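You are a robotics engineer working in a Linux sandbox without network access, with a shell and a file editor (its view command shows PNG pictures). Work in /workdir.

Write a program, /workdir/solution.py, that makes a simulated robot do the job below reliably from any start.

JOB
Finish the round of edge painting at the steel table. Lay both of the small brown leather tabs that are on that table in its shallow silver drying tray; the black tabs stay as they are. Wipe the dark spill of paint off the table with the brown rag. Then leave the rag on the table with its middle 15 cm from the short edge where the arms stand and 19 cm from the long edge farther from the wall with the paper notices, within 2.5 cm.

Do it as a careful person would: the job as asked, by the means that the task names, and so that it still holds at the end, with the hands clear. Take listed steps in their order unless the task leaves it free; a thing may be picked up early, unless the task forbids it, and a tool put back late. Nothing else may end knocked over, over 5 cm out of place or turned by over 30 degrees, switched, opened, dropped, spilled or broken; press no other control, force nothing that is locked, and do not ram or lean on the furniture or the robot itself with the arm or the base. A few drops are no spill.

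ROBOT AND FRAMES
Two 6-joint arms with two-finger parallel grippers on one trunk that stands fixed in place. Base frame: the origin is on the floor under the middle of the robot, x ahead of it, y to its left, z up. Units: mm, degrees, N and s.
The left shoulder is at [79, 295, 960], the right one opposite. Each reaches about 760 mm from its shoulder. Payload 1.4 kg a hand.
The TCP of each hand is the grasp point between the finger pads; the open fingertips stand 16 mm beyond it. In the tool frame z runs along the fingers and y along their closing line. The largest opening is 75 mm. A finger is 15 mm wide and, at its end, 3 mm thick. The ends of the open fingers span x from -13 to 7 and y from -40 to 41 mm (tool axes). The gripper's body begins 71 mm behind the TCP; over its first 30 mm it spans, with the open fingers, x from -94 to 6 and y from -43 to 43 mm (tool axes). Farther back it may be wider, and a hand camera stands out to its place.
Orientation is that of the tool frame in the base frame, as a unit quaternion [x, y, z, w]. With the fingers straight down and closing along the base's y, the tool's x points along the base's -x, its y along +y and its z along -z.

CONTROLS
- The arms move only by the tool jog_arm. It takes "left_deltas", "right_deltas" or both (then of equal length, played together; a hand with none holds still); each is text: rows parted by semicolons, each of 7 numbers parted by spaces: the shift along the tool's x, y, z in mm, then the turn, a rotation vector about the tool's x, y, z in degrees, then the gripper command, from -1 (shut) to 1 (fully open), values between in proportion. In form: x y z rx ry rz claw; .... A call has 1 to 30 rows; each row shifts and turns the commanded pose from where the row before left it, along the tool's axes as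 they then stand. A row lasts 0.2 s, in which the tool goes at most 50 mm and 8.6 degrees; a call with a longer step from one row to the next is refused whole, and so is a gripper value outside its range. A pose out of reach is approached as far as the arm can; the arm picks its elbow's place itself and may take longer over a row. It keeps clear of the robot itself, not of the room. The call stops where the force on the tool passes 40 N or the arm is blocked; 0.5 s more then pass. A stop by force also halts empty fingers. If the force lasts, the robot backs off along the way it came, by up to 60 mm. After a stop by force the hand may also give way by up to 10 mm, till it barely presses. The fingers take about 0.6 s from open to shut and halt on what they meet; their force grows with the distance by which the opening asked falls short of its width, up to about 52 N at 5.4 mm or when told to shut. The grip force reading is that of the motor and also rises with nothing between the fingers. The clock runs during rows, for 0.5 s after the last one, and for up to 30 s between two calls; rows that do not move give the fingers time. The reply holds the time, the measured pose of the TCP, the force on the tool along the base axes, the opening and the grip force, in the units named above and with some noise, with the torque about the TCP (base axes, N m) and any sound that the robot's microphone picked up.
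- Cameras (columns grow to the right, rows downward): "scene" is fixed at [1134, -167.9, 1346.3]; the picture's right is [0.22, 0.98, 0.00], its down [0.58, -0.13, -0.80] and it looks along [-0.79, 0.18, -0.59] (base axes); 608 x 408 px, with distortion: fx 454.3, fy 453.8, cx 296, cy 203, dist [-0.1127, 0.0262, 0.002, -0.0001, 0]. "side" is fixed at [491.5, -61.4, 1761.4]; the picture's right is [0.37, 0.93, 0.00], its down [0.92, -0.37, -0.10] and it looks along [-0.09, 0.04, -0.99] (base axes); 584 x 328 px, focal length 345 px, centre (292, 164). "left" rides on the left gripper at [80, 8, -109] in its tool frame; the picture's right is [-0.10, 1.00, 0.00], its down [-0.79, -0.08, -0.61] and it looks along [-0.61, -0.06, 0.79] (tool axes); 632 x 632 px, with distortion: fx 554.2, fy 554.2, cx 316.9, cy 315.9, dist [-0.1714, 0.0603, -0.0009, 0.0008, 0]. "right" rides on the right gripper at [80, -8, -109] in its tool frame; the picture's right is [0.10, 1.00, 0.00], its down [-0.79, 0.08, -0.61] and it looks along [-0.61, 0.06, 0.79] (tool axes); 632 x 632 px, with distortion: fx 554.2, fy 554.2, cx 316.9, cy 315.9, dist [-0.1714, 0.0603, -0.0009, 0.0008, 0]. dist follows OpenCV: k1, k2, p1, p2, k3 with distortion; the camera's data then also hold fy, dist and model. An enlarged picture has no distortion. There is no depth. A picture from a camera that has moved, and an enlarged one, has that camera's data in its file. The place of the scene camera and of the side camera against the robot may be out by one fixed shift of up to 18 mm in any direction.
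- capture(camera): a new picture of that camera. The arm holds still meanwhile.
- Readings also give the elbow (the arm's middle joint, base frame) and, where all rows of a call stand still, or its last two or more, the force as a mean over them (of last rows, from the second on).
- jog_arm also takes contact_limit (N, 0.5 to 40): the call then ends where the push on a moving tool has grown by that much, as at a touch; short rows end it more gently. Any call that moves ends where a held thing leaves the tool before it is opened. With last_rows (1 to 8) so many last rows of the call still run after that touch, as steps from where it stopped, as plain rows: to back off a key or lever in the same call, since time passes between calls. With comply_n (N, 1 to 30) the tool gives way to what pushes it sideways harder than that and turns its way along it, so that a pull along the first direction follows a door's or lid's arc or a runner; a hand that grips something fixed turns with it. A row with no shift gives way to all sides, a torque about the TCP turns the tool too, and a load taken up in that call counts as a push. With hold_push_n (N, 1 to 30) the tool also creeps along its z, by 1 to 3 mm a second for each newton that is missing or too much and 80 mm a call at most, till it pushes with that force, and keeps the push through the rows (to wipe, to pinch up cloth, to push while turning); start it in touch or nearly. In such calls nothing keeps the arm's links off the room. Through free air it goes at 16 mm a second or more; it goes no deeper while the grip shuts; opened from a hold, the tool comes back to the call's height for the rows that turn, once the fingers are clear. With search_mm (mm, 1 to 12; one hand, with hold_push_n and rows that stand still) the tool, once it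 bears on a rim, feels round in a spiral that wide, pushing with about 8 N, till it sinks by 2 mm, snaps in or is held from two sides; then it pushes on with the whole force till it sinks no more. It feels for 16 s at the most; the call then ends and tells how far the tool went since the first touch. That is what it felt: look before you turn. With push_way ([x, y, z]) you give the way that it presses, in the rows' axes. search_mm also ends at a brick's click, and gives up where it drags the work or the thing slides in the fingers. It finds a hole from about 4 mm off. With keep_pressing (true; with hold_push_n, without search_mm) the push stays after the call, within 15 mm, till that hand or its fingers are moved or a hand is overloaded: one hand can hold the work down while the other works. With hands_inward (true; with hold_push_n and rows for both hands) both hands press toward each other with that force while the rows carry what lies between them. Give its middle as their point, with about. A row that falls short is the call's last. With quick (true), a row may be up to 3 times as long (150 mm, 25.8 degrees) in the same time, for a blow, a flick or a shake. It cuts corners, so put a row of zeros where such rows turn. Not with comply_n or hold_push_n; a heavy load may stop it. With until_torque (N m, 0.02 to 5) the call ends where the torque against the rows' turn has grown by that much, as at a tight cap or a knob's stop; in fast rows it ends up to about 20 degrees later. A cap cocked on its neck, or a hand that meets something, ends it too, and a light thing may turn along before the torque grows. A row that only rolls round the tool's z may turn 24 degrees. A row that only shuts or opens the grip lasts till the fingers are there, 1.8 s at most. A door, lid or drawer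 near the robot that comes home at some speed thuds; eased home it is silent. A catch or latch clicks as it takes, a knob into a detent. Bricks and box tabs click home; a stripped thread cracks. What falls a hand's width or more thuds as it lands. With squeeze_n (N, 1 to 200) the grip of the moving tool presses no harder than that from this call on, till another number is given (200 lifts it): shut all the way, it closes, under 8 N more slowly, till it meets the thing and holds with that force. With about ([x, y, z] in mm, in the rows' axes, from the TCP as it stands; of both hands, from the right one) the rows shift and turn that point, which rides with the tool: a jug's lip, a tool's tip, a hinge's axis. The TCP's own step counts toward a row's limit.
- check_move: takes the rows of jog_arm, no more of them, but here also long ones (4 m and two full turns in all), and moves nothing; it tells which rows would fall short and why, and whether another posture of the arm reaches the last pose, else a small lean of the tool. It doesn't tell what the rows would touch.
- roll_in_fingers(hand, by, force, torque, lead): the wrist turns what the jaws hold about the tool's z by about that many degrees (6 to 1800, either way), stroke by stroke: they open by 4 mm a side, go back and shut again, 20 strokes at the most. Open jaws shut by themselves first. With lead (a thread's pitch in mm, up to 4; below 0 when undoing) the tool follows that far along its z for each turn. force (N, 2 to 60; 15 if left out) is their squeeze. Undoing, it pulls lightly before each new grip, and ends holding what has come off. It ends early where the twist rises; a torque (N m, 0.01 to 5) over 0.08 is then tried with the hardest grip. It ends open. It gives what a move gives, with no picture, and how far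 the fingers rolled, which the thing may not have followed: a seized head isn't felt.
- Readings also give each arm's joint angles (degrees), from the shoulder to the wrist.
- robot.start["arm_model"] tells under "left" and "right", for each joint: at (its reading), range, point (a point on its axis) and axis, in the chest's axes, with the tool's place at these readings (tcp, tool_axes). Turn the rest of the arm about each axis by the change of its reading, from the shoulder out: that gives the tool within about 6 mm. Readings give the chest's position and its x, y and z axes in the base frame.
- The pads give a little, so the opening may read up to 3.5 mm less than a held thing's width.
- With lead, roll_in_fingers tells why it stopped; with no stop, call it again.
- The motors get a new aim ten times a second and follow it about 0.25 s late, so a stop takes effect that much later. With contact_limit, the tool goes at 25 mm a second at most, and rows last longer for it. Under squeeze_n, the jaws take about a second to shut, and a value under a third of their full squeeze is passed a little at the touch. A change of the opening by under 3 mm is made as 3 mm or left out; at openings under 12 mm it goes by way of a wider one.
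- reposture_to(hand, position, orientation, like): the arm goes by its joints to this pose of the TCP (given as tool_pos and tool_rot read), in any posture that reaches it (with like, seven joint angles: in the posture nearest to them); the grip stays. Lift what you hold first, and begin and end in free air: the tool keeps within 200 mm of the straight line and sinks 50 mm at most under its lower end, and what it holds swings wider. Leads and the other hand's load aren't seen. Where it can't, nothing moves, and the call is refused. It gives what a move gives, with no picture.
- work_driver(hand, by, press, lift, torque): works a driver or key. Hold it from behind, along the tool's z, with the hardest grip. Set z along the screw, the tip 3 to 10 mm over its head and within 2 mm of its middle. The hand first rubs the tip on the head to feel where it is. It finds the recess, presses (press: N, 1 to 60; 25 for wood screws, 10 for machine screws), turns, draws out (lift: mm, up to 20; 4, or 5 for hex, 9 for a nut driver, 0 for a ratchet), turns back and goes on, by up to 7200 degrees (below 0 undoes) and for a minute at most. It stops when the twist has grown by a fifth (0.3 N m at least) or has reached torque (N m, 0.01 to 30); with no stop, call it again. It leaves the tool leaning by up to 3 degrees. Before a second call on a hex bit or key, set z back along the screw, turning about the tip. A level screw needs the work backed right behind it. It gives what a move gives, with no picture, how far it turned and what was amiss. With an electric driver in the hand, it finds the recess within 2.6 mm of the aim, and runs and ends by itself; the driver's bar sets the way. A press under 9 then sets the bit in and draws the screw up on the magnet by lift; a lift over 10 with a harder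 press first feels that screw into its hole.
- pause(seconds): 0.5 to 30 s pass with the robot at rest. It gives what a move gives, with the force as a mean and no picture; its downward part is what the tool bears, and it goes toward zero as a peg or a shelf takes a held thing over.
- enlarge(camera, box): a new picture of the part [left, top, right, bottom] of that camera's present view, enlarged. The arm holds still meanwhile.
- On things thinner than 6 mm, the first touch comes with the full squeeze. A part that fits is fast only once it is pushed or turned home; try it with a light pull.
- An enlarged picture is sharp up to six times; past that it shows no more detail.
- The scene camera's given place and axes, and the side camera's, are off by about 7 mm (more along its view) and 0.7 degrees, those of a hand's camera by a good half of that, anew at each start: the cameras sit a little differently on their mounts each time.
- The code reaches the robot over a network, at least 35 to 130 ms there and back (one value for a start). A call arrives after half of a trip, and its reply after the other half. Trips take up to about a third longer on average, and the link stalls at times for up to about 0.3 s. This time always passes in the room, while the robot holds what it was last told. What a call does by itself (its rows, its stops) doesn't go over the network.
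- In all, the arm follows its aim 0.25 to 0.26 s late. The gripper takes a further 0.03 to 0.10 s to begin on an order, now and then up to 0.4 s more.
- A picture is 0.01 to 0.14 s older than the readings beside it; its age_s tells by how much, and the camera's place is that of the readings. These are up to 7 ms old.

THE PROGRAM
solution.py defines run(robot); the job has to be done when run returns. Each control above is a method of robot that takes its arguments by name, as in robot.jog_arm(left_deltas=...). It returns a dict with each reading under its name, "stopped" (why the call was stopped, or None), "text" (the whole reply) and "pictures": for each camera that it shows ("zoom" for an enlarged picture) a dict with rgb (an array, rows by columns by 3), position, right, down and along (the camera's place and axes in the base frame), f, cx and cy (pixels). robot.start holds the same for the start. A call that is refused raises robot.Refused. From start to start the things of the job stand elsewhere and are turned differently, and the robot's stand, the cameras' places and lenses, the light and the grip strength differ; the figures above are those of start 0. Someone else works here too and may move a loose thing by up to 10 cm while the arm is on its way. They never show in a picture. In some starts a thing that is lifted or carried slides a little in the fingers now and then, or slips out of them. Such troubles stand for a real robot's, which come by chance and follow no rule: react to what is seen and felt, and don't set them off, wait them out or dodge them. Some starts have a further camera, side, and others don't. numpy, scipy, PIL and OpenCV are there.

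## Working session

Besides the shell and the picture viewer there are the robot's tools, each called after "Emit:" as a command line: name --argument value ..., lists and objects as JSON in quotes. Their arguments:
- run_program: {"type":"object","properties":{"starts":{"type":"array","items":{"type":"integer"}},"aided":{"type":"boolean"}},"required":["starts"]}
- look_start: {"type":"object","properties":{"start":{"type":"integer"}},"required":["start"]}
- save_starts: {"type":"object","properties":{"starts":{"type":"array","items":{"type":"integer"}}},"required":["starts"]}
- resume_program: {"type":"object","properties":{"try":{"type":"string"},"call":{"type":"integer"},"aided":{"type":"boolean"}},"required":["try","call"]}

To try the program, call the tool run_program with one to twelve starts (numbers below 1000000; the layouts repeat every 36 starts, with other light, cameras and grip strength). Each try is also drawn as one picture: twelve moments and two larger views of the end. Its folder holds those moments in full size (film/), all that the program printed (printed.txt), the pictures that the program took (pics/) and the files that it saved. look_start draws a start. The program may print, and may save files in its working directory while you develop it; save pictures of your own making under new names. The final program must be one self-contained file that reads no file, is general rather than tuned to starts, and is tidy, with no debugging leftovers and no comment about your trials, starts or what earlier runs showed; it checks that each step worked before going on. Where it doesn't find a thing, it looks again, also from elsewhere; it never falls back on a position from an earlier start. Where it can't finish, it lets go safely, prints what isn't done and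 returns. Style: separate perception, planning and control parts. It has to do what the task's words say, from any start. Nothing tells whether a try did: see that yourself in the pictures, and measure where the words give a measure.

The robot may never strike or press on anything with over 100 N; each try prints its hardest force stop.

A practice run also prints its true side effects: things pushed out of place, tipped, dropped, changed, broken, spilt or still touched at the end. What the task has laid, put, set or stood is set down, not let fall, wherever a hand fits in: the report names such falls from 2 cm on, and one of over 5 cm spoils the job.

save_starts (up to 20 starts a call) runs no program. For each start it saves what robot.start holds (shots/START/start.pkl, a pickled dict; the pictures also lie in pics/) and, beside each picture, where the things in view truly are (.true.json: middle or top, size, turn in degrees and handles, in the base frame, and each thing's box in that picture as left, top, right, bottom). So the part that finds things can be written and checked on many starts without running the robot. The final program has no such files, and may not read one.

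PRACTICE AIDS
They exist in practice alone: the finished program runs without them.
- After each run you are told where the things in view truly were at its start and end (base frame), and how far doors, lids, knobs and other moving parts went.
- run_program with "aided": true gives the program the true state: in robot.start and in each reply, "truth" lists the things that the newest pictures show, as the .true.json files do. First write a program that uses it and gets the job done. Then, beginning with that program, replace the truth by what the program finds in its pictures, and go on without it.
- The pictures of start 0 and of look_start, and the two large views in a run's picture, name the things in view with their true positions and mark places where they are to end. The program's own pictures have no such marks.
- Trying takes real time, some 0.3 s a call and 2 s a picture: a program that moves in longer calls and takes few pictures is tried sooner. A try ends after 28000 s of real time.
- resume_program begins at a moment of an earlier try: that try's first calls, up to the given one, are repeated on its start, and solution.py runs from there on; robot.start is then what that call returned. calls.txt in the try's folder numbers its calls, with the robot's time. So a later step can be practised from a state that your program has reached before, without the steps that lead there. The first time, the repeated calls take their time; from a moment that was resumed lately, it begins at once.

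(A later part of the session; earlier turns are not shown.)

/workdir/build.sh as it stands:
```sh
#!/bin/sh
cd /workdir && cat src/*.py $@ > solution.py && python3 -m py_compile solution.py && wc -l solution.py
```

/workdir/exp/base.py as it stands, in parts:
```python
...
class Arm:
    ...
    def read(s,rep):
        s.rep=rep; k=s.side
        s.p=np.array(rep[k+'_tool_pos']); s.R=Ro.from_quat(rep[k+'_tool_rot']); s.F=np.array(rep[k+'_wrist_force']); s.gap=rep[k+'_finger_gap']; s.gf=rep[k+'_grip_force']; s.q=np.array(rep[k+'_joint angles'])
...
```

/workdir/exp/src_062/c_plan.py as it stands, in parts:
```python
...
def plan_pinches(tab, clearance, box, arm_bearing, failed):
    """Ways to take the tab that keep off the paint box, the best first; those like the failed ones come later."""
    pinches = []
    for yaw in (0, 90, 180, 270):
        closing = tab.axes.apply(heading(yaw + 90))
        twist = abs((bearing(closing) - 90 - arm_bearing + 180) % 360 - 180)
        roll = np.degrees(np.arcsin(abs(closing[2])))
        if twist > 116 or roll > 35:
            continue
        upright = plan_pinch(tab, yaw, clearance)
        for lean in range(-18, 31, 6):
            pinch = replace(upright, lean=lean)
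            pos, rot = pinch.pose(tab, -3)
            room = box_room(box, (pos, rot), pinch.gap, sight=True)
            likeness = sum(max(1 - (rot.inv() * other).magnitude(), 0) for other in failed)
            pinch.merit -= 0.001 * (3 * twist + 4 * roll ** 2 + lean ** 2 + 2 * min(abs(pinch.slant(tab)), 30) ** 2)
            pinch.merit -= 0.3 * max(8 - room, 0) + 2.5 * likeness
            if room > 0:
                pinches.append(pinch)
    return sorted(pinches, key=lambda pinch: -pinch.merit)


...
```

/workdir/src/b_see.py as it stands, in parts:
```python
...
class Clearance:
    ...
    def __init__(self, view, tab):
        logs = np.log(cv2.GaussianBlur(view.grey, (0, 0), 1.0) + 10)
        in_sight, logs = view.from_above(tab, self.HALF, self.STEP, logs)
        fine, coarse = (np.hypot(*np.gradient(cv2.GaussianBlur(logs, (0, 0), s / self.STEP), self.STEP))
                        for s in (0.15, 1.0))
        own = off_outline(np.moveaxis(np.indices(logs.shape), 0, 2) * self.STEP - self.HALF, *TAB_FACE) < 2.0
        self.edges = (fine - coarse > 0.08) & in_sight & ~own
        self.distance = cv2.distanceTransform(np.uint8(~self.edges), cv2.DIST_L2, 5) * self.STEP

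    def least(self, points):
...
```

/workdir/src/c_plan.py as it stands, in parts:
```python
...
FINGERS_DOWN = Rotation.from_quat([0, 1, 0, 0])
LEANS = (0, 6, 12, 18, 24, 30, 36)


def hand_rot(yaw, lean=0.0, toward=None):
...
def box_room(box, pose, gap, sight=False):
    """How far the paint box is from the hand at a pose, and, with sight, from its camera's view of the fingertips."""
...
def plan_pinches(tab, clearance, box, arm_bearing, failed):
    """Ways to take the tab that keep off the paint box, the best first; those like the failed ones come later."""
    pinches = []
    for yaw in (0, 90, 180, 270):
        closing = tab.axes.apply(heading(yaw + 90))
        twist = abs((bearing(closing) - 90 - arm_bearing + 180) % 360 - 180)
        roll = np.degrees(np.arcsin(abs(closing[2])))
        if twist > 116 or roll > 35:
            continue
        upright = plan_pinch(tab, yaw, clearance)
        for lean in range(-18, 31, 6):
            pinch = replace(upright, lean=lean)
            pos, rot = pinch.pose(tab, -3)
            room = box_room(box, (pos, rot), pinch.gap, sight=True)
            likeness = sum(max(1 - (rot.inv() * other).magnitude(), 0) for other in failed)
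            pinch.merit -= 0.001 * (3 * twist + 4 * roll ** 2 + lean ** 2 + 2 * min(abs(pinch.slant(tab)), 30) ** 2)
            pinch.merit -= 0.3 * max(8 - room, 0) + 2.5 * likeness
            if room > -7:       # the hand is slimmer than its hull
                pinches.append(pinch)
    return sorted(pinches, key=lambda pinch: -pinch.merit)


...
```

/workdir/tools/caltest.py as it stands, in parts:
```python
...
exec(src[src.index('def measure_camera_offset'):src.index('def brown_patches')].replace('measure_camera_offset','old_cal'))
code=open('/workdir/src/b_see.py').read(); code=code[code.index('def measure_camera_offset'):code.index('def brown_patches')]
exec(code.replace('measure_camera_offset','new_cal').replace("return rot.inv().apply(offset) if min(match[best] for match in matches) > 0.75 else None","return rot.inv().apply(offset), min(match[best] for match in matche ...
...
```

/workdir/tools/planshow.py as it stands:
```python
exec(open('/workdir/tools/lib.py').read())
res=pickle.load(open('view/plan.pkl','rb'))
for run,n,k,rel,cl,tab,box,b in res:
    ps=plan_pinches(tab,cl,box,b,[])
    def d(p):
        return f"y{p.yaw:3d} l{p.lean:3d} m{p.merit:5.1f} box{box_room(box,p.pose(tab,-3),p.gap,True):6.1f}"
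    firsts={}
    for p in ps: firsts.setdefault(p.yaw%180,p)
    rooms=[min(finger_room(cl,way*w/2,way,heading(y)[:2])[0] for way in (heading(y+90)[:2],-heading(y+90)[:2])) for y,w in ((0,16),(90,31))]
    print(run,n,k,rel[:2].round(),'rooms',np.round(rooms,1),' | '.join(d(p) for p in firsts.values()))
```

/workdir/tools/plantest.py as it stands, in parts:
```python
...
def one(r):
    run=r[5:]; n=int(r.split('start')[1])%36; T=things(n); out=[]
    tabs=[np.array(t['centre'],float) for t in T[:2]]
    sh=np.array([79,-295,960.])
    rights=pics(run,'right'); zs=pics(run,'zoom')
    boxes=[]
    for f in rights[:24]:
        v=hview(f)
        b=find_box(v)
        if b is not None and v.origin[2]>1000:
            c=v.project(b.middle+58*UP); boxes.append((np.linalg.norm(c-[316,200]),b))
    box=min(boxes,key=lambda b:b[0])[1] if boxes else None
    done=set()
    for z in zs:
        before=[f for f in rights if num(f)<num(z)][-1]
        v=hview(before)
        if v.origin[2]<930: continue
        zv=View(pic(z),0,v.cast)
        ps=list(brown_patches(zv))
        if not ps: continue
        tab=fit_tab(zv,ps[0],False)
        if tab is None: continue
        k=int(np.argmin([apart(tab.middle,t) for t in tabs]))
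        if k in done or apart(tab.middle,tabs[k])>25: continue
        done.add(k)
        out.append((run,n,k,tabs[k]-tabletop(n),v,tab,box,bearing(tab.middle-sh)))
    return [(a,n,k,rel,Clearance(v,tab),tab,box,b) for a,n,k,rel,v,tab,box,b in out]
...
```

```bash
cd /workdir && python3 - <<'EOF'
s=open('src/c_plan.py').read()
old='''            if room > -7:       # the hand is slimmer than its hull
'''
new='''            if room > 0:
'''
assert old in s; s=s.replace(old,new)
old='''            room = box_room(box, (pos, rot), pinch.gap, sight=True)
'''
new='''            room = box_room(box, (pos, rot), pinch.gap - 2 * FINGER_MARGIN, sight=True)
'''
assert old in s; s=s.replace(old,new)
old='''LEANS = (0, 6, 12, 18, 24, 30, 36)
'''
new='''LEANS = (0, 6, 12, 18, 24, 30, 36)
FINGER_MARGIN = 9.0     # by which the hulls of a finger and of the paint box together are wider than the two
'''
assert old in s; s=s.replace(old,new)
open('src/c_plan.py','w').write(s)
s=open('src/b_see.py').read()
old='''        self.edges = (fine - coarse > 0.08) & in_sight & ~own
        self.distance = cv2.distanceTransform(np.uint8(~self.edges), cv2.DIST_L2, 5) * self.STEP
'''
new='''        _, labels = cv2.connectedComponents(np.uint8((fine - coarse > 0.08) & in_sight & ~own))
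        self.edges = (labels > 0) & (np.bincount(labels.ravel())[labels] * self.STEP ** 2 > 3.5)     # no specks
        self.distance = cv2.distanceTransform(np.uint8(~self.edges), cv2.DIST_L2, 5) * self.STEP
'''
assert old in s; s=s.replace(old,new)
open('src/b_see.py','w').write(s)
EOF
sed -i 's/if v.origin\[2\]<930: continue/if v.origin[2]<900: continue/; s/if k in done or apart(tab.middle,tabs\[k\])>25: continue/if (k,v.origin[2]<945) in done or apart(tab.middle,tabs[k])>28: continue/; s/done.add(k)/done.add((k,v.origin[2]<945))/; s/tabs=\[np.array(t\[.centre.\],float) for t in T\[:2\]\]/tabs=[np.array(t["centre"],float) for t in T if t["name"]=="leather tab"]/' tools/plantest.py
sed -i 's/p.pose(tab,-3),p.gap,True/p.pose(tab,-3),p.gap-18,True/' tools/planshow.py
time python3 tools/plantest.py 062 063 056 && python3 tools/planshow.py
```

```text
143
056_start4044 12 1 [416.  -8.] rooms [3. 3.] y  0 l  0 m  2.8 box  96.6 | y 90 l  0 m  1.4 box  78.5
056_start4044 12 1 [416.  -8.] rooms [0. 3.] y 90 l  0 m  1.4 box  84.3 | y  0 l  0 m -6.2 box 102.4
056_start4044 12 0 [392. -85.] rooms [0. 3.] y 90 l  0 m  1.4 box   8.8 | y180 l-12 m -6.6 box  14.7
056_start4044 12 0 [392. -85.] rooms [0. 3.] y 90 l -6 m  1.4 box   8.3 | y180 l -6 m -6.3 box   8.6
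056_start4045 13 1 [422. -15.] rooms [3.  2.7] y  0 l  0 m  2.8 box  80.7 | y270 l  0 m  1.1 box  82.7
056_start4045 13 1 [422. -15.] rooms [3.  2.5] y  0 l  0 m  2.8 box  80.9 | y270 l  0 m  0.8 box  83.0
056_start4045 13 0 [392. -85.] rooms [0. 3.] y270 l -6 m  1.1 box   7.5 | y  0 l -6 m -6.3 box   7.9
056_start4045 13 0 [392. -85.] rooms [0.4 3. ] y270 l-12 m  0.9 box   7.9 | y  0 l -6 m -3.6 box   8.8
056_start4046 14 1 [416.  -8.] rooms [3. 3.] y  0 l  0 m  3.0 box  93.2 | y 90 l  0 m  1.2 box  93.7
056_start4046 14 1 [416.  -8.] rooms [3. 3.] y  0 l  0 m  3.0 box  95.1 | y 90 l  0 m  1.2 box  95.3
056_start4046 14 0 [392. -85.] rooms [0. 3.] y 90 l  0 m  1.4 box  11.7 | y180 l -6 m -6.2 box  13.2
056_start4046 14 0 [392. -85.] rooms [0. 3.] y 90 l  0 m  1.4 box  11.9 | y180 l -6 m -6.2 box  13.1
056_start4047 15 1 [422. -15.] rooms [3. 3.] y180 l  0 m  2.8 box  62.3 | y 90 l  0 m  1.4 box  70.2
056_start4047 15 1 [422. -15.] rooms [3.  2.5] y180 l  0 m  2.8 box  60.0 | y 90 l  0 m  0.8 box  68.0
056_start4047 15 0 [374. -87.] rooms [3.  2.2] y  0 l 12 m  2.3 box   8.0 | y 90 l-12 m -0.5 box   6.3
056_start4047 15 0 [374. -87.] rooms [3.  2.1] y  0 l 18 m  1.7 box   9.3 | y 90 l-18 m -0.9 box   6.9
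056_start4048 16 1 [410.  -7.] rooms [3. 3.] y180 l  0 m  2.9 box  86.0 | y 90 l  0 m  1.4 box  90.0
056_start4048 16 1 [410.  -7.] rooms [3. 3.] y180 l  0 m  2.9 box  83.4 | y 90 l  0 m  1.4 box  87.2
056_start4048 16 0 [392. -85.] rooms [0. 3.] y270 l  0 m  1.4 box   9.3 | y  0 l -6 m -6.3 box   9.8
056_start4048 16 0 [392. -85.] rooms [0.2 3. ] y270 l  0 m  1.4 box  10.7 | y  0 l -6 m -5.0 box  10.7
056_start4049 17 1 [422. -15.] rooms [3.  2.8] y  0 l  0 m  2.8 box  80.9 | y270 l  0 m  1.2 box  83.9
056_start4049 17 1 [422. -15.] rooms [3.  2.5] y  0 l  0 m  2.8 box  75.1 | y270 l  0 m  0.8 box  84.8
056_start4049 17 0 [392. -85.] rooms [0. 3.] y270 l  0 m  1.3 box   8.8 | y  0 l -6 m -6.2 box   9.4
056_start4049 17 0 [392. -85.] rooms [0. 3.] y270 l  0 m  1.3 box  10.3 | y  0 l -6 m -6.2 box  10.6
056_start4050 18 1 [422. -15.] rooms [3.  2.9] y180 l  0 m  2.9 box  74.3 | y 90 l  0 m  1.3 box  83.3
056_start4050 18 1 [422. -15.] rooms [3.  2.5] y180 l  0 m  2.9 box  77.9 | y 90 l  0 m  0.8 box  86.7
056_start4050 18 0 [373. -75.] rooms [3. 0.] y  0 l  0 m  2.9 box  23.5 | y 90 l  0 m -7.7 box   8.2
056_start4050 18 0 [373. -75.] rooms [3. 0.] y  0 l  0 m  2.9 box  22.4 | y 90 l  0 m -7.8 box   7.7
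056_start4051 19 0 [392. -85.] rooms [0. 3.] y270 l -6 m -0.1 box   3.8 | y  0 l-12 m -6.7 box  10.4
056_start4051 19 0 [392. -85.] rooms [0. 3.] y270 l -6 m -0.6 box   1.9 | y  0 l-12 m -6.7 box   8.9
056_start4051 19 1 [422. -15.] rooms [3.  2.7] y  0 l  0 m  2.8 box  81.6 | y270 l  0 m  1.1 box  83.1
056_start4051 19 1 [422. -15.] rooms [3. 0.] y  0 l  0 m  2.8 box  78.2 | y270 l  0 m -7.6 box  77.9
056_start4052 20 1 [422. -15.] rooms [3. 3.] y  0 l  6 m  2.8 box  66.1 | y270 l  0 m  1.3 box  73.3
056_start4052 20 1 [422. -15.] rooms [3.  2.5] y  0 l  6 m  2.8 box  65.4 | y270 l  0 m  0.7 box  35.0
056_start4052 20 0 [392. -85.] rooms [0. 3.] y270 l -6 m -1.2 box   0.1 | y  0 l-12 m -6.9 box  11.3
056_start4052 20 0 [392. -85.] rooms [0. 3.] y  0 l-12 m -7.0 box   7.5
056_start4053 21 1 [422. -15.] rooms [3.  2.9] y  0 l  0 m  2.8 box  76.3 | y270 l  0 m  1.3 box  79.7
056_start4053 21 1 [422. -15.] rooms [3.  2.5] y  0 l  0 m  2.8 box  75.3 | y270 l  0 m  0.9 box  79.1
056_start4053 21 0 [392. -85.] rooms [0. 3.] y270 l -6 m  1.4 box   8.5 | y  0 l -6 m -6.5 box   7.4
056_start4053 21 0 [392. -85.] rooms [0. 3.] y270 l-12 m  0.5 box   6.0 | y  0 l-12 m -6.7 box   7.7
056_start4054 22 1 [422. -15.] rooms [3.  2.9] y  0 l  0 m  2.8 box  81.4 | y270 l  0 m  1.2 box  81.0
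056_start4054 22 1 [422. -15.] rooms [3.  2.5] y  0 l  0 m  2.8 box  85.3 | y270 l  0 m  0.8 box  84.5
056_start4054 22 0 [392. -85.] rooms [0. 3.] y270 l -6 m  0.5 box   5.9 | y  0 l -6 m -6.3 box   8.7
056_start4054 22 0 [392. -85.] rooms [0. 3.] y270 l  0 m -0.2 box   2.6 | y  0 l-12 m -6.7 box  10.7
056_start4055 23 1 [422. -15.] rooms [3. 3.] y  0 l  0 m  2.8 box  72.8 | y270 l  0 m  1.4 box  80.6
056_start4055 23 1 [422. -15.] rooms [3.  2.5] y180 l  0 m  2.8 box  76.8 | y 90 l  0 m  0.9 box  85.3
056_start4055 23 0 [392. -85.] rooms [0. 3.] y 90 l-12 m  1.0 box   8.3 | y180 l-12 m -6.7 box  13.6
056_start4055 23 0 [392. -85.] rooms [0.3 3. ] y 90 l  0 m  1.3 box   7.7 | y180 l-12 m -4.8 box  15.2
062_start7001 17 1 [422. -15.] rooms [3.  2.7] y  0 l  0 m  2.8 box  83.4 | y270 l  0 m  1.1 box  86.7
062_start7001 17 1 [422. -15.] rooms [3.  2.5] y  0 l  0 m  2.8 box  78.0 | y270 l  0 m  0.8 box  86.8
062_start7001 17 0 [392. -85.] rooms [0. 3.] y270 l  0 m  1.3 box  11.5 | y  0 l  0 m -6.2 box   8.3
062_start7001 17 0 [392. -85.] rooms [0. 3.] y270 l  0 m  1.3 box  10.6 | y  0 l -6 m -6.2 box  10.7
062_start7112 20 1 [422. -15.] rooms [3. 3.] y  0 l  6 m  2.8 box  68.1 | y270 l  0 m  1.3 box  70.1
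062_start7112 20 1 [422. -15.] rooms [3.  2.5] y  0 l  6 m  2.8 box  49.9 | y270 l  0 m  0.8 box  62.4
062_start7112 20 0 [392. -85.] rooms [0. 3.] y270 l-18 m -2.1 box   0.2 | y  0 l-18 m -7.5 box  12.2
062_start7112 20 0 [392. -85.] rooms [0.4 3. ] y270 l-18 m -2.1 box   0.2 | y  0 l-18 m -4.8 box  12.0
062_start7223 23 1 [422. -15.] rooms [3. 3.] y180 l  0 m  2.8 box  75.3 | y 90 l  0 m  1.4 box  75.4
062_start7223 23 1 [422. -15.] rooms [3.  2.5] y180 l  0 m  2.8 box  69.8 | y 90 l  0 m  0.9 box  76.6
062_start7223 23 0 [392. -85.] rooms [0. 3.] y 90 l-12 m -0.2 box   4.1 | y180 l-12 m -6.7 box   9.2
062_start7223 23 0 [392. -85.] rooms [0. 3.] y 90 l-12 m -0.3 box   3.6 | y180 l-12 m -6.7 box   8.4
062_start7334 26 1 [422. -15.] rooms [3.  2.7] y  0 l  0 m  2.8 box  76.1 | y270 l  0 m  1.1 box  85.1
062_start7334 26 1 [422. -15.] rooms [3.  2.5] y  0 l  0 m  2.8 box  76.9 | y270 l  0 m  0.8 box  85.6
062_start7334 26 0 [392. -85.] rooms [0. 3.] y270 l  0 m  1.4 box   9.2 | y  0 l -6 m -6.3 box  13.0
062_start7334 26 0 [392. -85.] rooms [0.4 3. ] y270 l -6 m  1.2 box   8.4 | y  0 l-12 m -3.9 box  14.3
062_start7445 29 1 [422. -15.] rooms [3.  2.9] y180 l  0 m  2.8 box  83.3 | y 90 l  0 m  1.3 box  86.9
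062_start7445 29 1 [422. -15.] rooms [3.  2.5] y180 l  0 m  2.8 box  86.8 | y 90 l  0 m  0.9 box  90.4
062_start7445 29 0 [392. -85.] rooms [0. 3.] y 90 l  0 m  1.4 box  11.5 | y180 l  0 m -6.3 box   7.7
062_start7445 29 0 [392. -85.] rooms [0.2 3. ] y 90 l  0 m  1.4 box  14.4 | y180 l  0 m -5.0 box  11.0
062_start7556 32 1 [422. -15.] rooms [3.  2.9] y180 l  0 m  2.8 box  77.9 | y 90 l  0 m  1.3 box  87.8
062_start7556 32 1 [422. -15.] rooms [3.  2.6] y180 l  0 m  2.8 box  81.3 | y 90 l  0 m  1.0 box  91.2
062_start7556 32 0 [392. -85.] rooms [0. 3.] y 90 l  0 m  1.4 box  13.8 | y180 l -6 m -6.3 box   9.2
062_start7556 32 0 [392. -85.] rooms [0. 3.] y 90 l  0 m  1.4 box  16.3 | y180 l -6 m -6.3 box  11.4
062_start7667 35 1 [422. -15.] rooms [3.  2.8] y180 l  0 m  2.8 box  75.7 | y 90 l  0 m  1.2 box  86.3
062_start7667 35 1 [422. -15.] rooms [3.  2.5] y180 l  0 m  2.8 box  78.7 | y 90 l  0 m  0.8 box  89.7
062_start7667 35 0 [392. -85.] rooms [0. 3.] y 90 l  0 m  1.4 box  12.3 | y180 l -6 m -6.3 box  13.5
062_start7667 35 0 [392. -85.] rooms [0. 3.] y 90 l  0 m  1.4 box  16.2 | y180 l -6 m -6.3 box  15.6
062_start7778 2 0 [392. -85.] rooms [0. 3.] y270 l -6 m -0.6 box   2.1 | y  0 l-12 m -7.2 box   6.2
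062_start7778 2 0 [392. -85.] rooms [0.2 3. ] y 90 l -6 m -0.7 box   1.6 | y180 l-18 m -6.1 box  13.7
062_start7778 2 1 [416.  -7.] rooms [3. 3.] y  0 l  0 m  2.9 box  95.2 | y 90 l  0 m  1.3 box  84.2
062_start7778 2 1 [416.  -7.] rooms [3. 3.] y  0 l  0 m  2.9 box  93.9 | y 90 l  0 m  1.3 box  83.6
062_start7889 5 1 [422. -15.] rooms [3.  2.7] y  0 l  0 m  2.8 box  76.6 | y270 l  0 m  1.1 box  84.0
062_start7889 5 1 [422. -15.] rooms [3.  2.5] y  0 l  0 m  2.8 box  76.3 | y270 l  0 m  0.8 box  83.6
062_start7889 5 0 [367. -85.] rooms [2. 3.] y  0 l -6 m  1.6 box  11.2 | y270 l  6 m  1.3 box   8.7
062_start7889 5 0 [367. -85.] rooms [2.  2.1] y  0 l -6 m  1.6 box  11.6 | y270 l  0 m  0.4 box   9.7
062_start8000 8 1 [422. -15.] rooms [3.  2.9] y180 l  0 m  2.8 box  73.1 | y 90 l  0 m  1.3 box  81.8
062_start8000 8 1 [422. -15.] rooms [3.  2.5] y180 l  0 m  2.8 box  71.2 | y 90 l  0 m  0.8 box  80.3
062_start8000 8 0 [369. -74.] rooms [2. 3.] y  0 l -6 m  1.8 box  12.1 | y270 l  0 m  1.3 box  18.3
062_start8000 8 0 [369. -74.] rooms [2. 3.] y  0 l -6 m  1.8 box  10.7 | y270 l  0 m  1.3 box  17.2
062_start8111 11 1 [422. -15.] rooms [3. 3.] y180 l  0 m  2.8 box  78.3 | y 90 l  0 m  1.4 box  88.1
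062_start8111 11 1 [422. -15.] rooms [3.  2.5] y180 l  0 m  2.8 box  85.3 | y 90 l  0 m  0.9 box  95.5
062_start8111 11 0 [378. -84.] rooms [3. 3.] y  0 l -6 m  2.6 box   7.6 | y270 l  0 m  1.4 box  11.0
062_start8111 11 0 [378. -84.] rooms [3. 3.] y  0 l -6 m  2.7 box  17.2 | y270 l  0 m  1.4 box  15.1
062_start8222 14 1 [416.  -8.] rooms [3. 3.] y  0 l  0 m  3.0 box  98.0 | y 90 l  0 m  1.3 box 100.4
062_start8222 14 1 [416.  -8.] rooms [3. 3.] y  0 l  0 m  3.0 box  99.3 | y 90 l  0 m  1.3 box 101.7
062_start8222 14 0 [392. -85.] rooms [0. 3.] y 90 l  0 m  1.4 box  12.4 | y180 l -6 m -6.2 box  14.0
062_start8222 14 0 [392. -85.] rooms [0.4 3. ] y 90 l  0 m  1.4 box  11.3 | y180 l -6 m -3.5 box  12.8
063_start10110 30 1 [422. -15.] rooms [3.  2.6] y180 l  0 m  2.8 box  72.4 | y 90 l  0 m  1.0 box  81.3
063_start10110 30 1 [422. -15.] rooms [3.  2.7] y180 l  0 m  2.8 box  78.9 | y 90 l  0 m  1.1 box  87.4
063_start10110 30 0 [392. -85.] rooms [0. 3.] y 90 l -6 m  1.2 box   7.6 | y180 l -6 m -6.3 box   8.8
063_start10110 30 0 [392. -85.] rooms [0.2 3. ] y 90 l  0 m  1.4 box  11.0 | y180 l -6 m -5.1 box  13.9
063_start10221 33 1 [422. -15.] rooms [3.  2.7] y180 l  0 m  2.8 box  77.9 | y 90 l  0 m  1.1 box  87.7
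063_start10221 33 1 [422. -15.] rooms [3.  2.5] y180 l  0 m  2.8 box  91.0 | y 90 l  0 m  0.8 box  93.9
063_start10221 33 0 [392. -85.] rooms [0. 3.] y 90 l  0 m  1.4 box  11.5 | y180 l -6 m -6.3 box  13.3
063_start10221 33 0 [392. -85.] rooms [0.4 3. ] y 90 l  0 m  1.3 box   7.6 | y180 l-12 m -4.0 box  14.1
063_start9000 0 1 [410. -10.] rooms [3. 3.] y  0 l  0 m  2.8 box  82.1 | y 90 l  0 m  1.4 box  71.3
063_start9000 0 1 [410. -10.] rooms [0. 3.] y 90 l  0 m  1.4 box  76.3 | y  0 l  0 m -6.2 box  89.7
063_start9000 0 0 [392. -85.] rooms [0. 3.] y270 l-12 m -0.4 box   4.0 | y  0 l-12 m -6.7 box  12.0
063_start9000 0 0 [392. -85.] rooms [0.4 3. ] y270 l -6 m  0.3 box   5.0 | y  0 l-12 m -4.0 box  12.0
063_start9111 3 1 [422. -15.] rooms [3.  2.7] y180 l  0 m  2.8 box  77.2 | y 90 l  0 m  1.1 box  86.6
063_start9111 3 1 [422. -15.] rooms [3.  2.5] y180 l  0 m  2.8 box  81.3 | y 90 l  0 m  0.9 box  90.8
063_start9111 3 0 [379. -85.] rooms [3. 3.] y180 l -6 m  2.7 box  11.7 | y 90 l  0 m  1.4 box   9.1
063_start9111 3 0 [379. -85.] rooms [3. 3.] y180 l -6 m  2.7 box  16.2 | y 90 l  0 m  1.4 box  13.0
063_start9222 6 0 [392. -85.] rooms [0. 3.] y  0 l-18 m -7.4 box   7.9
063_start9222 6 0 [392. -85.] rooms [0. 3.] y  0 l-18 m -8.0 box   5.5
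063_start9222 6 1 [422. -15.] rooms [3.  2.1] y  0 l  0 m  2.8 box  72.1 | y270 l  0 m  0.5 box  73.3
063_start9333 9 0 [372. -81.] rooms [3. 3.] y180 l-12 m  2.2 box   8.7 | y 90 l-18 m  0.5 box   8.6
063_start9333 9 0 [372. -81.] rooms [3. 3.] y180 l-12 m  2.2 box  10.6 | y 90 l-18 m  0.6 box   9.0
063_start9333 9 1 [422. -15.] rooms [3.  2.7] y  0 l  0 m  2.8 box  75.8 | y270 l  0 m  1.0 box  74.7
063_start9333 9 1 [422. -15.] rooms [3. 3.] y  0 l  0 m  2.8 box  76.3 | y270 l  0 m  1.3 box  75.3
063_start9444 12 1 [416.  -8.] rooms [3. 3.] y  0 l  0 m  2.8 box  98.5 | y 90 l  0 m  1.4 box  86.0
063_start9444 12 1 [416.  -8.] rooms [0.  0.5] y 90 l  0 m -4.6 box  80.9 | y  0 l  0 m -6.2 box  99.6
063_start9444 12 0 [392. -85.] rooms [0. 3.] y 90 l  0 m  1.4 box  10.0 | y180 l -6 m -6.3 box  10.0
063_start9444 12 0 [392. -85.] rooms [0. 3.] y 90 l  0 m  1.4 box  10.6 | y180 l -6 m -6.3 box  10.6
063_start9555 15 1 [422. -15.] rooms [3.  2.9] y180 l  0 m  2.8 box  69.7 | y 90 l  0 m  1.3 box  77.9
063_start9555 15 1 [422. -15.] rooms [3.  2.5] y180 l  0 m  2.8 box  80.5 | y 90 l  0 m  0.9 box  80.5
063_start9555 15 0 [374. -87.] rooms [3. 3.] y180 l  0 m  2.7 box  10.9 | y 90 l -6 m  1.1 box   7.3
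063_start9555 15 0 [374. -87.] rooms [3.  2.1] y  0 l  6 m  2.6 box  10.4 | y 90 l -6 m  0.1 box   6.9
063_start9666 18 1 [422. -15.] rooms [3.  2.9] y180 l  0 m  2.9 box  72.5 | y 90 l  0 m  1.3 box  81.3
063_start9666 18 1 [422. -15.] rooms [3.  2.5] y180 l  0 m  2.9 box  73.4 | y 90 l  0 m  0.8 box  82.6
063_start9666 18 0 [373. -75.] rooms [3. 0.] y  0 l  0 m  2.9 box  20.9 | y 90 l -6 m -7.8 box  17.3
063_start9666 18 0 [373. -75.] rooms [3. 0.] y  0 l  0 m  2.9 box  21.8 | y 90 l -6 m -7.8 box  18.1
063_start9777 21 1 [422. -15.] rooms [3. 3.] y  0 l  0 m  2.8 box  67.3 | y270 l  0 m  1.4 box  75.6
063_start9777 21 1 [422. -15.] rooms [3.  2.5] y  0 l  0 m  2.8 box  66.2 | y270 l  0 m  0.8 box  75.2
063_start9777 21 0 [392. -85.] rooms [0. 3.] y270 l-12 m  0.5 box   6.1 | y  0 l-12 m -6.7 box  10.6
063_start9777 21 0 [392. -85.] rooms [0. 3.] y270 l-12 m -1.0 box   0.8 | y  0 l-18 m -7.2 box   9.8
063_start9888 24 1 [422. -15.] rooms [3. 3.] y  0 l  0 m  2.8 box  78.6 | y270 l  0 m  1.4 box  82.5
063_start9888 24 1 [422. -15.] rooms [3.  2.5] y  0 l  0 m  2.8 box  76.2 | y270 l  0 m  0.8 box  43.4
063_start9888 24 0 [392. -85.] rooms [0. 3.] y270 l  0 m  0.4 box   4.9 | y  0 l-12 m -6.8 box  11.2
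063_start9888 24 0 [392. -85.] rooms [0.2 3. ] y  0 l-12 m -6.1 box   6.1
063_start9999 27 1 [422. -15.] rooms [3.  2.9] y  0 l  0 m  2.8 box  68.5 | y270 l  0 m  1.3 box  77.2
063_start9999 27 1 [422. -15.] rooms [3.  2.5] y  0 l  0 m  2.8 box  63.2 | y270 l  0 m  0.9 box  72.3
063_start9999 27 0 [392. -85.] rooms [0. 3.] y270 l-12 m  0.6 box   6.5 | y  0 l -6 m -6.6 box   7.0
063_start9999 27 0 [392. -85.] rooms [0. 3.] y  0 l-18 m -7.4 box   7.3
real	0m56.127s
user	1m45.919s
sys	0m2.228s
```

```bash
cd /workdir && ./build.sh && awk 'length>120' solution.py | wc -l && python3 -m pyflakes solution.py 2>&1 | head
```

```text
1356 solution.py
0
python3.13: No module named pyflakes
```

Emit:
run_program --starts '[9222,9888,10221,7112,7778,4052]'

```text
start 9222: the program ran to its end; ended at 337 s after 407 calls; force stops 0; side effects: none; picture: runs/065_start9222/film.png
truly, at the start (base frame, mm): leather tab middle [442.0, -35.0, 751.0], turned -90.0 degrees; drying tray middle [650.0, -195.0, 758.0], turned 0.0 degrees; leather tab middle [472.0, 35.0, 751.0], turned -90.0 degrees; wiping rag middle [486.0, 193.0, 760.0], its own corners [[407.0, 237.0, 759.0], [412.0, 141.0, 762.0], [560.0, 120.0, 757.0], [552.0, 213.0, 760.0]], 39% lying open; steel table top [980.0, 130.0, 750.0], turned -90.0 degrees; leather tab middle [396.0, 64.0, 751.0], turned -66.0 degrees; leather tab middle [374.0, 57.0, 751.0], turned -88.0 degrees; leather tab middle [549.0, 126.0, 751.0], turned -45.0 degrees; leather tab middle [420.0, 53.0, 751.0], turned -68.0 degrees; leather tab middle [489.0, 78.0, 751.0], turned -40.0 degrees; pink box roller middle [408.0, -174.0, 794.0], turned to 0.0 degrees (shut 0.0, open 360.0); leather tab middle [497.0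, 64.0, 753.0], turned -79.0 degrees; leather tab middle [520.0, 75.0, 752.0], turned 75.0 degrees; leather tab middle [532.0, 80.0, 754.0], turned 33.0 degrees; leather tab middle [569.0, 92.0, 758.0], turned 1.0 degrees; leather tab middle [515.0, 52.0, 751.0], turned -96.0 degrees
truly, at the end (base frame, mm): leather tab middle [617.0, -196.0, 753.0], turned -84.0 degrees; drying tray middle [652.0, -194.0, 758.0], turned 0.0 degrees; leather tab middle [676.0, -200.0, 753.0], turned -171.0 degrees; wiping rag middle [494.0, 323.0, 760.0], its own corners [[421.0, 372.0, 759.0], [419.0, 272.0, 762.0], [564.0, 249.0, 761.0], [560.0, 341.0, 759.0]], 40% lying open; steel table top [980.0, 130.0, 750.0], turned -90.0 degrees; pink box roller middle [408.0, -174.0, 794.0], turned to 0.0 degrees (shut 0.0, open 360.0); edge paint box middle [410.0, -144.0, 788.0], turned -95.0 degrees; round bamboo stand middle [424.0, -148.0, 759.0], turned -90.0 degrees; pink paint box flap middle [414.0, -102.0, 807.0], turned to -0.0 degrees (shut 0.0, open 115.0); leather tab middle [374.0, 57.0, 751.0], turned -88.0 degrees; leather tab middle [396.0, 64.0, 751.0], turned -66.0 degrees
truly, parts that move: pink box roller turns from 0 (shut) to 360 (open) degrees: 0 at the start, 0 to 0 on the way, 0 at the end; pink paint box flap turns from 0 (shut) to 115 (open) degrees: -0 at the start, -0 to -0 on the way, -0 at the end
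Done.

start 9888: the program ran to its end; ended at 351 s after 385 calls; force stops 0; side effects: none; picture: runs/065_start9888/film.png
truly, at the start (base frame, mm): leather tab middle [442.0, -135.0, 751.0], turned -90.0 degrees; drying tray middle [650.0, -295.0, 758.0], turned 0.0 degrees; leather tab middle [472.0, -65.0, 751.0], turned -90.0 degrees; wiping rag middle [486.0, 93.0, 760.0], its own corners [[407.0, 137.0, 759.0], [412.0, 41.0, 762.0], [560.0, 20.0, 757.0], [552.0, 113.0, 760.0]], 39% lying open; steel table top [980.0, 30.0, 750.0], turned -90.0 degrees; pink paint box flap middle [414.0, -202.0, 807.0], turned to -0.0 degrees (shut 0.0, open 115.0); edge paint box middle [410.0, -244.0, 788.0], turned -95.0 degrees; leather tab middle [390.0, -118.0, 751.0], turned -58.0 degrees; pink box roller middle [408.0, -274.0, 794.0], turned to 0.0 degrees (shut 0.0, open 360.0); leather tab middle [469.0, -146.0, 754.0], turned -45.0 degrees; round bamboo stand middle [424.0, -249.0, 759.0], turned -90.0 degrees; leather tab middle [475.0, -168.0, 755.0], turned -63.0 degrees; leather tab middle [482.0, -126.0, 759.0], turned 2.0 degrees; leather tab middle [473.0, -132.0, 753.0], turned -13.0 degrees; leather tab middle [479.0, -128.0, 755.0], turned -7.0 degrees; leather tab middle [374.0, -43.0, 751.0], turned -88.0 degrees
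truly, at the end (base frame, mm): leather tab middle [684.0, -297.0, 753.0], turned -91.0 degrees; drying tray middle [651.0, -295.0, 758.0], turned 0.0 degrees; leather tab middle [615.0, -300.0, 753.0], turned 180.0 degrees; wiping rag middle [502.0, 222.0, 760.0], its own corners [[428.0, 268.0, 759.0], [427.0, 169.0, 762.0], [573.0, 150.0, 764.0], [569.0, 242.0, 759.0]], 40% lying open; steel table top [980.0, 30.0, 750.0], turned -90.0 degrees; pink box roller middle [408.0, -274.0, 794.0], turned to 0.0 degrees (shut 0.0, open 360.0); edge paint box middle [410.0, -244.0, 788.0], turned -95.0 degrees; pink paint box flap middle [414.0, -202.0, 807.0], turned to -0.0 degrees (shut 0.0, open 115.0); round bamboo stand middle [424.0, -249.0, 759.0], turned -90.0 degrees; leather tab middle [390.0, -118.0, 751.0], turned -58.0 degrees; leather tab middle [494.0, -187.0, 755.0], turned -35.0 degrees; leather tab middle [475.0, -168.0, 755.0], turned -63.0 degrees; leather tab middle [510.0, -194.0, 761.0], turned 11.0 degrees; leather tab middle [523.0, -196.0, 759.0], turned -12.0 degrees; leather tab middle [469.0, -146.0, 754.0], turned -45.0 degrees; leather tab middle [534.0, -214.0, 753.0], turned -30.0 degrees
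truly, parts that move: pink paint box flap turns from 0 (shut) to 115 (open) degrees: -0 at the start, -0 to -0 on the way, -0 at the end; pink box roller turns from 0 (shut) to 360 (open) degrees: 0 at the start, 0 to 0 on the way, 0 at the end
Done.

start 10221: the program ran to its end; ended at 336 s after 376 calls; force stops 0; side effects: none; picture: runs/065_start10221/film.png
truly, at the start (base frame, mm): leather tab middle [392.0, -85.0, 751.0], turned -90.0 degrees; drying tray middle [600.0, -245.0, 758.0], turned 0.0 degrees; leather tab middle [422.0, -15.0, 751.0], turned -90.0 degrees; wiping rag middle [436.0, 143.0, 760.0], its own corners [[357.0, 187.0, 759.0], [362.0, 91.0, 762.0], [510.0, 70.0, 757.0], [502.0, 163.0, 760.0]], 39% lying open; steel table top [930.0, 80.0, 750.0], turned -90.0 degrees; pink paint box flap middle [364.0, -152.0, 807.0], turned to -0.0 degrees (shut 0.0, open 115.0); edge paint box middle [360.0, -194.0, 788.0], turned -95.0 degrees; pink box roller middle [358.0, -224.0, 794.0], turned to 0.0 degrees (shut 0.0, open 360.0); round bamboo stand middle [374.0, -199.0, 759.0], turned -90.0 degrees; leather tab middle [425.0, -118.0, 755.0], turned -63.0 degrees; leather tab middle [419.0, -96.0, 754.0], turned -45.0 degrees; leather tab middle [444.0, -136.0, 755.0], turned -35.0 degrees; leather tab middle [460.0, -144.0, 761.0], turned 11.0 degrees; leather tab middle [439.0, -123.0, 752.0], turned 10.0 degrees; leather tab middle [443.0, -99.0, 759.0], turned -43.0 degrees; leather tab middle [434.0, -106.0, 752.0], turned 20.0 degrees
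truly, at the end (base frame, mm): leather tab middle [625.0, -251.0, 753.0], turned -87.0 degrees; drying tray middle [600.0, -245.0, 758.0], turned 0.0 degrees; leather tab middle [563.0, -254.0, 753.0], turned -179.0 degrees; wiping rag middle [454.0, 271.0, 760.0], its own corners [[380.0, 318.0, 760.0], [380.0, 218.0, 762.0], [526.0, 199.0, 762.0], [521.0, 292.0, 759.0]], 41% lying open; steel table top [930.0, 80.0, 750.0], turned -90.0 degrees; pink box roller middle [358.0, -224.0, 794.0], turned to 0.0 degrees (shut 0.0, open 360.0); edge paint box middle [360.0, -194.0, 788.0], turned -95.0 degrees; round bamboo stand middle [374.0, -199.0, 759.0], turned -90.0 degrees; pink paint box flap middle [364.0, -152.0, 807.0], turned to -0.0 degrees (shut 0.0, open 115.0); leather tab middle [444.0, -137.0, 755.0], turned -35.0 degrees; leather tab middle [460.0, -144.0, 761.0], turned 11.0 degrees; leather tab middle [470.0, -153.0, 753.0], turned 18.0 degrees; leather tab middle [484.0, -164.0, 753.0], turned -30.0 degrees; leather tab middle [425.0, -118.0, 755.0], turned -63.0 degrees; leather tab middle [473.0, -146.0, 759.0], turned -12.0 degrees; leather tab middle [439.0, -123.0, 752.0], turned 10.0 degrees
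truly, parts that move: pink paint box flap turns from 0 (shut) to 115 (open) degrees: -0 at the start, -0 to -0 on the way, -0 at the end; pink box roller turns from 0 (shut) to 360 (open) degrees: 0 at the start, 0 to 0 on the way, 0 at the end
Done.

start 7112: the program ran to its end; ended at 337 s after 391 calls; force stops 0; side effects: none; picture: runs/065_start7112/film.png
truly, at the start (base frame, mm): leather tab middle [442.0, -135.0, 751.0], turned -90.0 degrees; drying tray middle [650.0, -295.0, 758.0], turned 0.0 degrees; leather tab middle [472.0, -65.0, 751.0], turned -90.0 degrees; wiping rag middle [486.0, 93.0, 760.0], its own corners [[407.0, 137.0, 759.0], [412.0, 41.0, 762.0], [560.0, 20.0, 757.0], [552.0, 113.0, 760.0]], 39% lying open; pink paint box flap middle [414.0, -202.0, 807.0], turned to -0.0 degrees (shut 0.0, open 115.0); edge paint box middle [410.0, -244.0, 788.0], turned -95.0 degrees; pink box roller middle [408.0, -274.0, 794.0], turned to 0.0 degrees (shut 0.0, open 360.0); round bamboo stand middle [424.0, -249.0, 759.0], turned -90.0 degrees; leather tab middle [390.0, -118.0, 751.0], turned -58.0 degrees; leather tab middle [475.0, -168.0, 755.0], turned -63.0 degrees; leather tab middle [469.0, -146.0, 754.0], turned -45.0 degrees; leather tab middle [473.0, -132.0, 753.0], turned -13.0 degrees; leather tab middle [484.0, -156.0, 752.0], turned 20.0 degrees; leather tab middle [482.0, -126.0, 759.0], turned 2.0 degrees; leather tab middle [489.0, -173.0, 752.0], turned 10.0 degrees; leather tab middle [479.0, -128.0, 755.0], turned -7.0 degrees
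truly, at the end (base frame, mm): leather tab middle [688.0, -293.0, 753.0], turned -89.0 degrees; drying tray middle [649.0, -295.0, 758.0], turned 0.0 degrees; leather tab middle [620.0, -296.0, 753.0], turned 180.0 degrees; wiping rag middle [496.0, 220.0, 760.0], its own corners [[422.0, 266.0, 759.0], [426.0, 164.0, 758.0], [571.0, 152.0, 763.0], [562.0, 243.0, 759.0]], 40% lying open; steel table top [980.0, 30.0, 750.0], turned -90.0 degrees; pink box roller middle [408.0, -274.0, 794.0], turned to 0.0 degrees (shut 0.0, open 360.0); edge paint box middle [410.0, -244.0, 788.0], turned -95.0 degrees; pink paint box flap middle [414.0, -202.0, 807.0], turned to -0.0 degrees (shut 0.0, open 115.0); round bamboo stand middle [424.0, -249.0, 759.0], turned -90.0 degrees; leather tab middle [390.0, -118.0, 751.0], turned -58.0 degrees; leather tab middle [494.0, -187.0, 755.0], turned -35.0 degrees; leather tab middle [475.0, -168.0, 755.0], turned -63.0 degrees; leather tab middle [510.0, -194.0, 761.0], turned 11.0 degrees; leather tab middle [489.0, -173.0, 752.0], turned 10.0 degrees; leather tab middle [523.0, -196.0, 759.0], turned -12.0 degrees; leather tab middle [469.0, -146.0, 754.0], turned -45.0 degrees
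truly, parts that move: pink paint box flap turns from 0 (shut) to 115 (open) degrees: -0 at the start, -0 to -0 on the way, -0 at the end; pink box roller turns from 0 (shut) to 360 (open) degrees: 0 at the start, 0 to 0 on the way, 0 at the end
Done.

start 7778: the program ran to its end; ended at 339 s after 398 calls; force stops 0; side effects: none; picture: runs/065_start7778/film.png
truly, at the start (base frame, mm): leather tab middle [392.0, -35.0, 751.0], turned -90.0 degrees; drying tray middle [600.0, -195.0, 758.0], turned 0.0 degrees; leather tab middle [416.0, 43.0, 751.0], turned -160.0 degrees; wiping rag middle [436.0, 193.0, 760.0], its own corners [[357.0, 237.0, 759.0], [362.0, 141.0, 762.0], [510.0, 120.0, 757.0], [502.0, 213.0, 760.0]], 39% lying open; steel table top [930.0, 130.0, 750.0], turned -90.0 degrees; leather tab middle [347.0, 64.0, 751.0], turned -66.0 degrees; leather tab middle [324.0, 57.0, 751.0], turned -88.0 degrees; leather tab middle [370.0, 53.0, 751.0], turned -68.0 degrees; leather tab middle [439.0, 77.0, 751.0], turned -40.0 degrees; leather tab middle [499.0, 126.0, 751.0], turned -45.0 degrees; leather tab middle [447.0, 64.0, 753.0], turned -79.0 degrees; leather tab middle [470.0, 75.0, 752.0], turned 75.0 degrees; leather tab middle [482.0, 80.0, 754.0], turned 33.0 degrees; leather tab middle [465.0, 52.0, 751.0], turned -96.0 degrees; leather tab middle [519.0, 92.0, 758.0], turned 1.0 degrees; leather tab middle [516.0, 82.0, 756.0], turned -33.0 degrees
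truly, at the end (base frame, mm): leather tab middle [566.0, -196.0, 753.0], turned -83.0 degrees; drying tray middle [600.0, -195.0, 758.0], turned 0.0 degrees; leather tab middle [633.0, -195.0, 753.0], turned -170.0 degrees; wiping rag middle [446.0, 327.0, 760.0], its own corners [[371.0, 378.0, 759.0], [371.0, 276.0, 758.0], [518.0, 255.0, 765.0], [513.0, 345.0, 759.0]], 41% lying open; steel table top [930.0, 130.0, 750.0], turned -90.0 degrees; pink box roller middle [358.0, -174.0, 794.0], turned to 0.0 degrees (shut 0.0, open 360.0); edge paint box middle [360.0, -144.0, 788.0], turned -95.0 degrees; round bamboo stand middle [374.0, -149.0, 759.0], turned -90.0 degrees; pink paint box flap middle [364.0, -102.0, 807.0], turned to -0.0 degrees (shut 0.0, open 115.0); leather tab middle [347.0, 64.0, 751.0], turned -66.0 degrees; leather tab middle [324.0, 57.0, 751.0], turned -88.0 degrees; leather tab middle [460.0, -94.0, 761.0], turned 11.0 degrees; leather tab middle [370.0, 53.0, 751.0], turned -68.0 degrees; leather tab middle [444.0, -87.0, 755.0], turned -35.0 degrees; leather tab middle [498.0, 124.0, 751.0], turned -39.0 degrees; leather tab middle [484.0, -114.0, 753.0], turned -30.0 degrees
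truly, parts that move: pink box roller turns from 0 (shut) to 360 (open) degrees: 0 at the start, 0 to 0 on the way, 0 at the end; pink paint box flap turns from 0 (shut) to 115 (open) degrees: -0 at the start, -0 to -0 on the way, -0 at the end
Done.

start 4052: the program ran to its end; ended at 371 s after 380 calls; force stops 0; side effects: none; picture: runs/065_start4052/film.png
truly, at the start (base frame, mm): leather tab middle [442.0, -135.0, 751.0], turned -90.0 degrees; drying tray middle [650.0, -295.0, 758.0], turned 0.0 degrees; leather tab middle [472.0, -65.0, 751.0], turned -90.0 degrees; wiping rag middle [486.0, 93.0, 760.0], its own corners [[407.0, 137.0, 759.0], [412.0, 41.0, 762.0], [560.0, 20.0, 757.0], [552.0, 113.0, 760.0]], 39% lying open; steel table top [980.0, 30.0, 750.0], turned -90.0 degrees; pink paint box flap middle [414.0, -202.0, 807.0], turned to -0.0 degrees (shut 0.0, open 115.0); leather tab middle [390.0, -118.0, 751.0], turned -58.0 degrees; leather tab middle [374.0, -43.0, 751.0], turned -88.0 degrees; leather tab middle [396.0, -36.0, 751.0], turned -66.0 degrees; edge paint box middle [410.0, -244.0, 788.0], turned -95.0 degrees; leather tab middle [420.0, -47.0, 751.0], turned -68.0 degrees; pink box roller middle [408.0, -274.0, 794.0], turned to 0.0 degrees (shut 0.0, open 360.0); leather tab middle [469.0, -146.0, 754.0], turned -45.0 degrees; leather tab middle [473.0, -132.0, 753.0], turned -13.0 degrees; leather tab middle [476.0, -102.0, 754.0], turned 37.0 degrees; leather tab middle [482.0, -126.0, 759.0], turned 2.0 degrees
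truly, at the end (base frame, mm): leather tab middle [693.0, -297.0, 753.0], turned -87.0 degrees; drying tray middle [655.0, -295.0, 758.0], turned 0.0 degrees; leather tab middle [618.0, -299.0, 753.0], turned -180.0 degrees; wiping rag middle [503.0, 223.0, 760.0], its own corners [[429.0, 271.0, 759.0], [431.0, 168.0, 759.0], [576.0, 152.0, 764.0], [568.0, 244.0, 759.0]], 40% lying open; steel table top [980.0, 30.0, 750.0], turned -90.0 degrees; pink box roller middle [408.0, -274.0, 794.0], turned to 0.0 degrees (shut 0.0, open 360.0); edge paint box middle [410.0, -244.0, 788.0], turned -95.0 degrees; pink paint box flap middle [414.0, -202.0, 807.0], turned to -0.0 degrees (shut 0.0, open 115.0); round bamboo stand middle [424.0, -249.0, 759.0], turned -90.0 degrees; leather tab middle [390.0, -118.0, 751.0], turned -58.0 degrees; leather tab middle [494.0, -187.0, 755.0], turned -35.0 degrees; leather tab middle [475.0, -168.0, 755.0], turned -63.0 degrees; leather tab middle [510.0, -194.0, 761.0], turned 11.0 degrees; leather tab middle [489.0, -173.0, 752.0], turned 10.0 degrees; leather tab middle [469.0, -146.0, 754.0], turned -45.0 degrees; leather tab middle [523.0, -196.0, 759.0], turned -12.0 degrees
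truly, parts that move: pink paint box flap turns from 0 (shut) to 115 (open) degrees: -0 at the start, -0 to -0 on the way, -0 at the end; pink box roller turns from 0 (shut) to 360 (open) degrees: 0 at the start, 0 to 0 on the way, 0 at the end
Done.
```

```bash
cd /workdir && cp solution.py exp/final_065.py && rm -rf exp/src_065 && cp -r src exp/src_065 && cat tools/wiped.py | head -30 && python3 tools/wiped.py 065
```

```text
exec(open('tools/lib.py').read())
import re
cols=[]
for pre in sys.argv[1:]:
  for r in sorted(glob.glob(f'runs/{pre}_*')):
    n=int(r.split('start')[1])%36; c=np.array([446,250,750.])+tabletop(n)
    fs=pics(r[5:],'left')[1:]
    P=[np.array(json.load(open(f[:-4]+'.json'))['position']) for f in fs]
    fs=[f for k,f in enumerate(fs) if k==len(fs)-1 or np.linalg.norm(P[k+1]-P[k])>10]
    gaps=[k for k in range(1,len(fs)) if num(fs[k])-num(fs[k-1])>35]
    k=gaps[0]; col=[]
    for f in(fs[1],fs[k],fs[k+1]):
        v=hview(f); _,g=v.from_above(level_at(c),66,1.0,v.rgb); col.append(np.uint8(np.clip(g[::-1,::-1,::-1],0,255)).copy())
    cv2.putText(col[0],r[5:].replace('_start',' '),(2,12),0,0.45,(0,0,255),1); cols.append(np.vstack(col))
while len(cols)%12: cols.append(cols[0]*0)
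cv2.imwrite('view/wiped.png',np.vstack([np.hstack(cols[i:i+12]) for i in range(0,len(cols),12)]))
```

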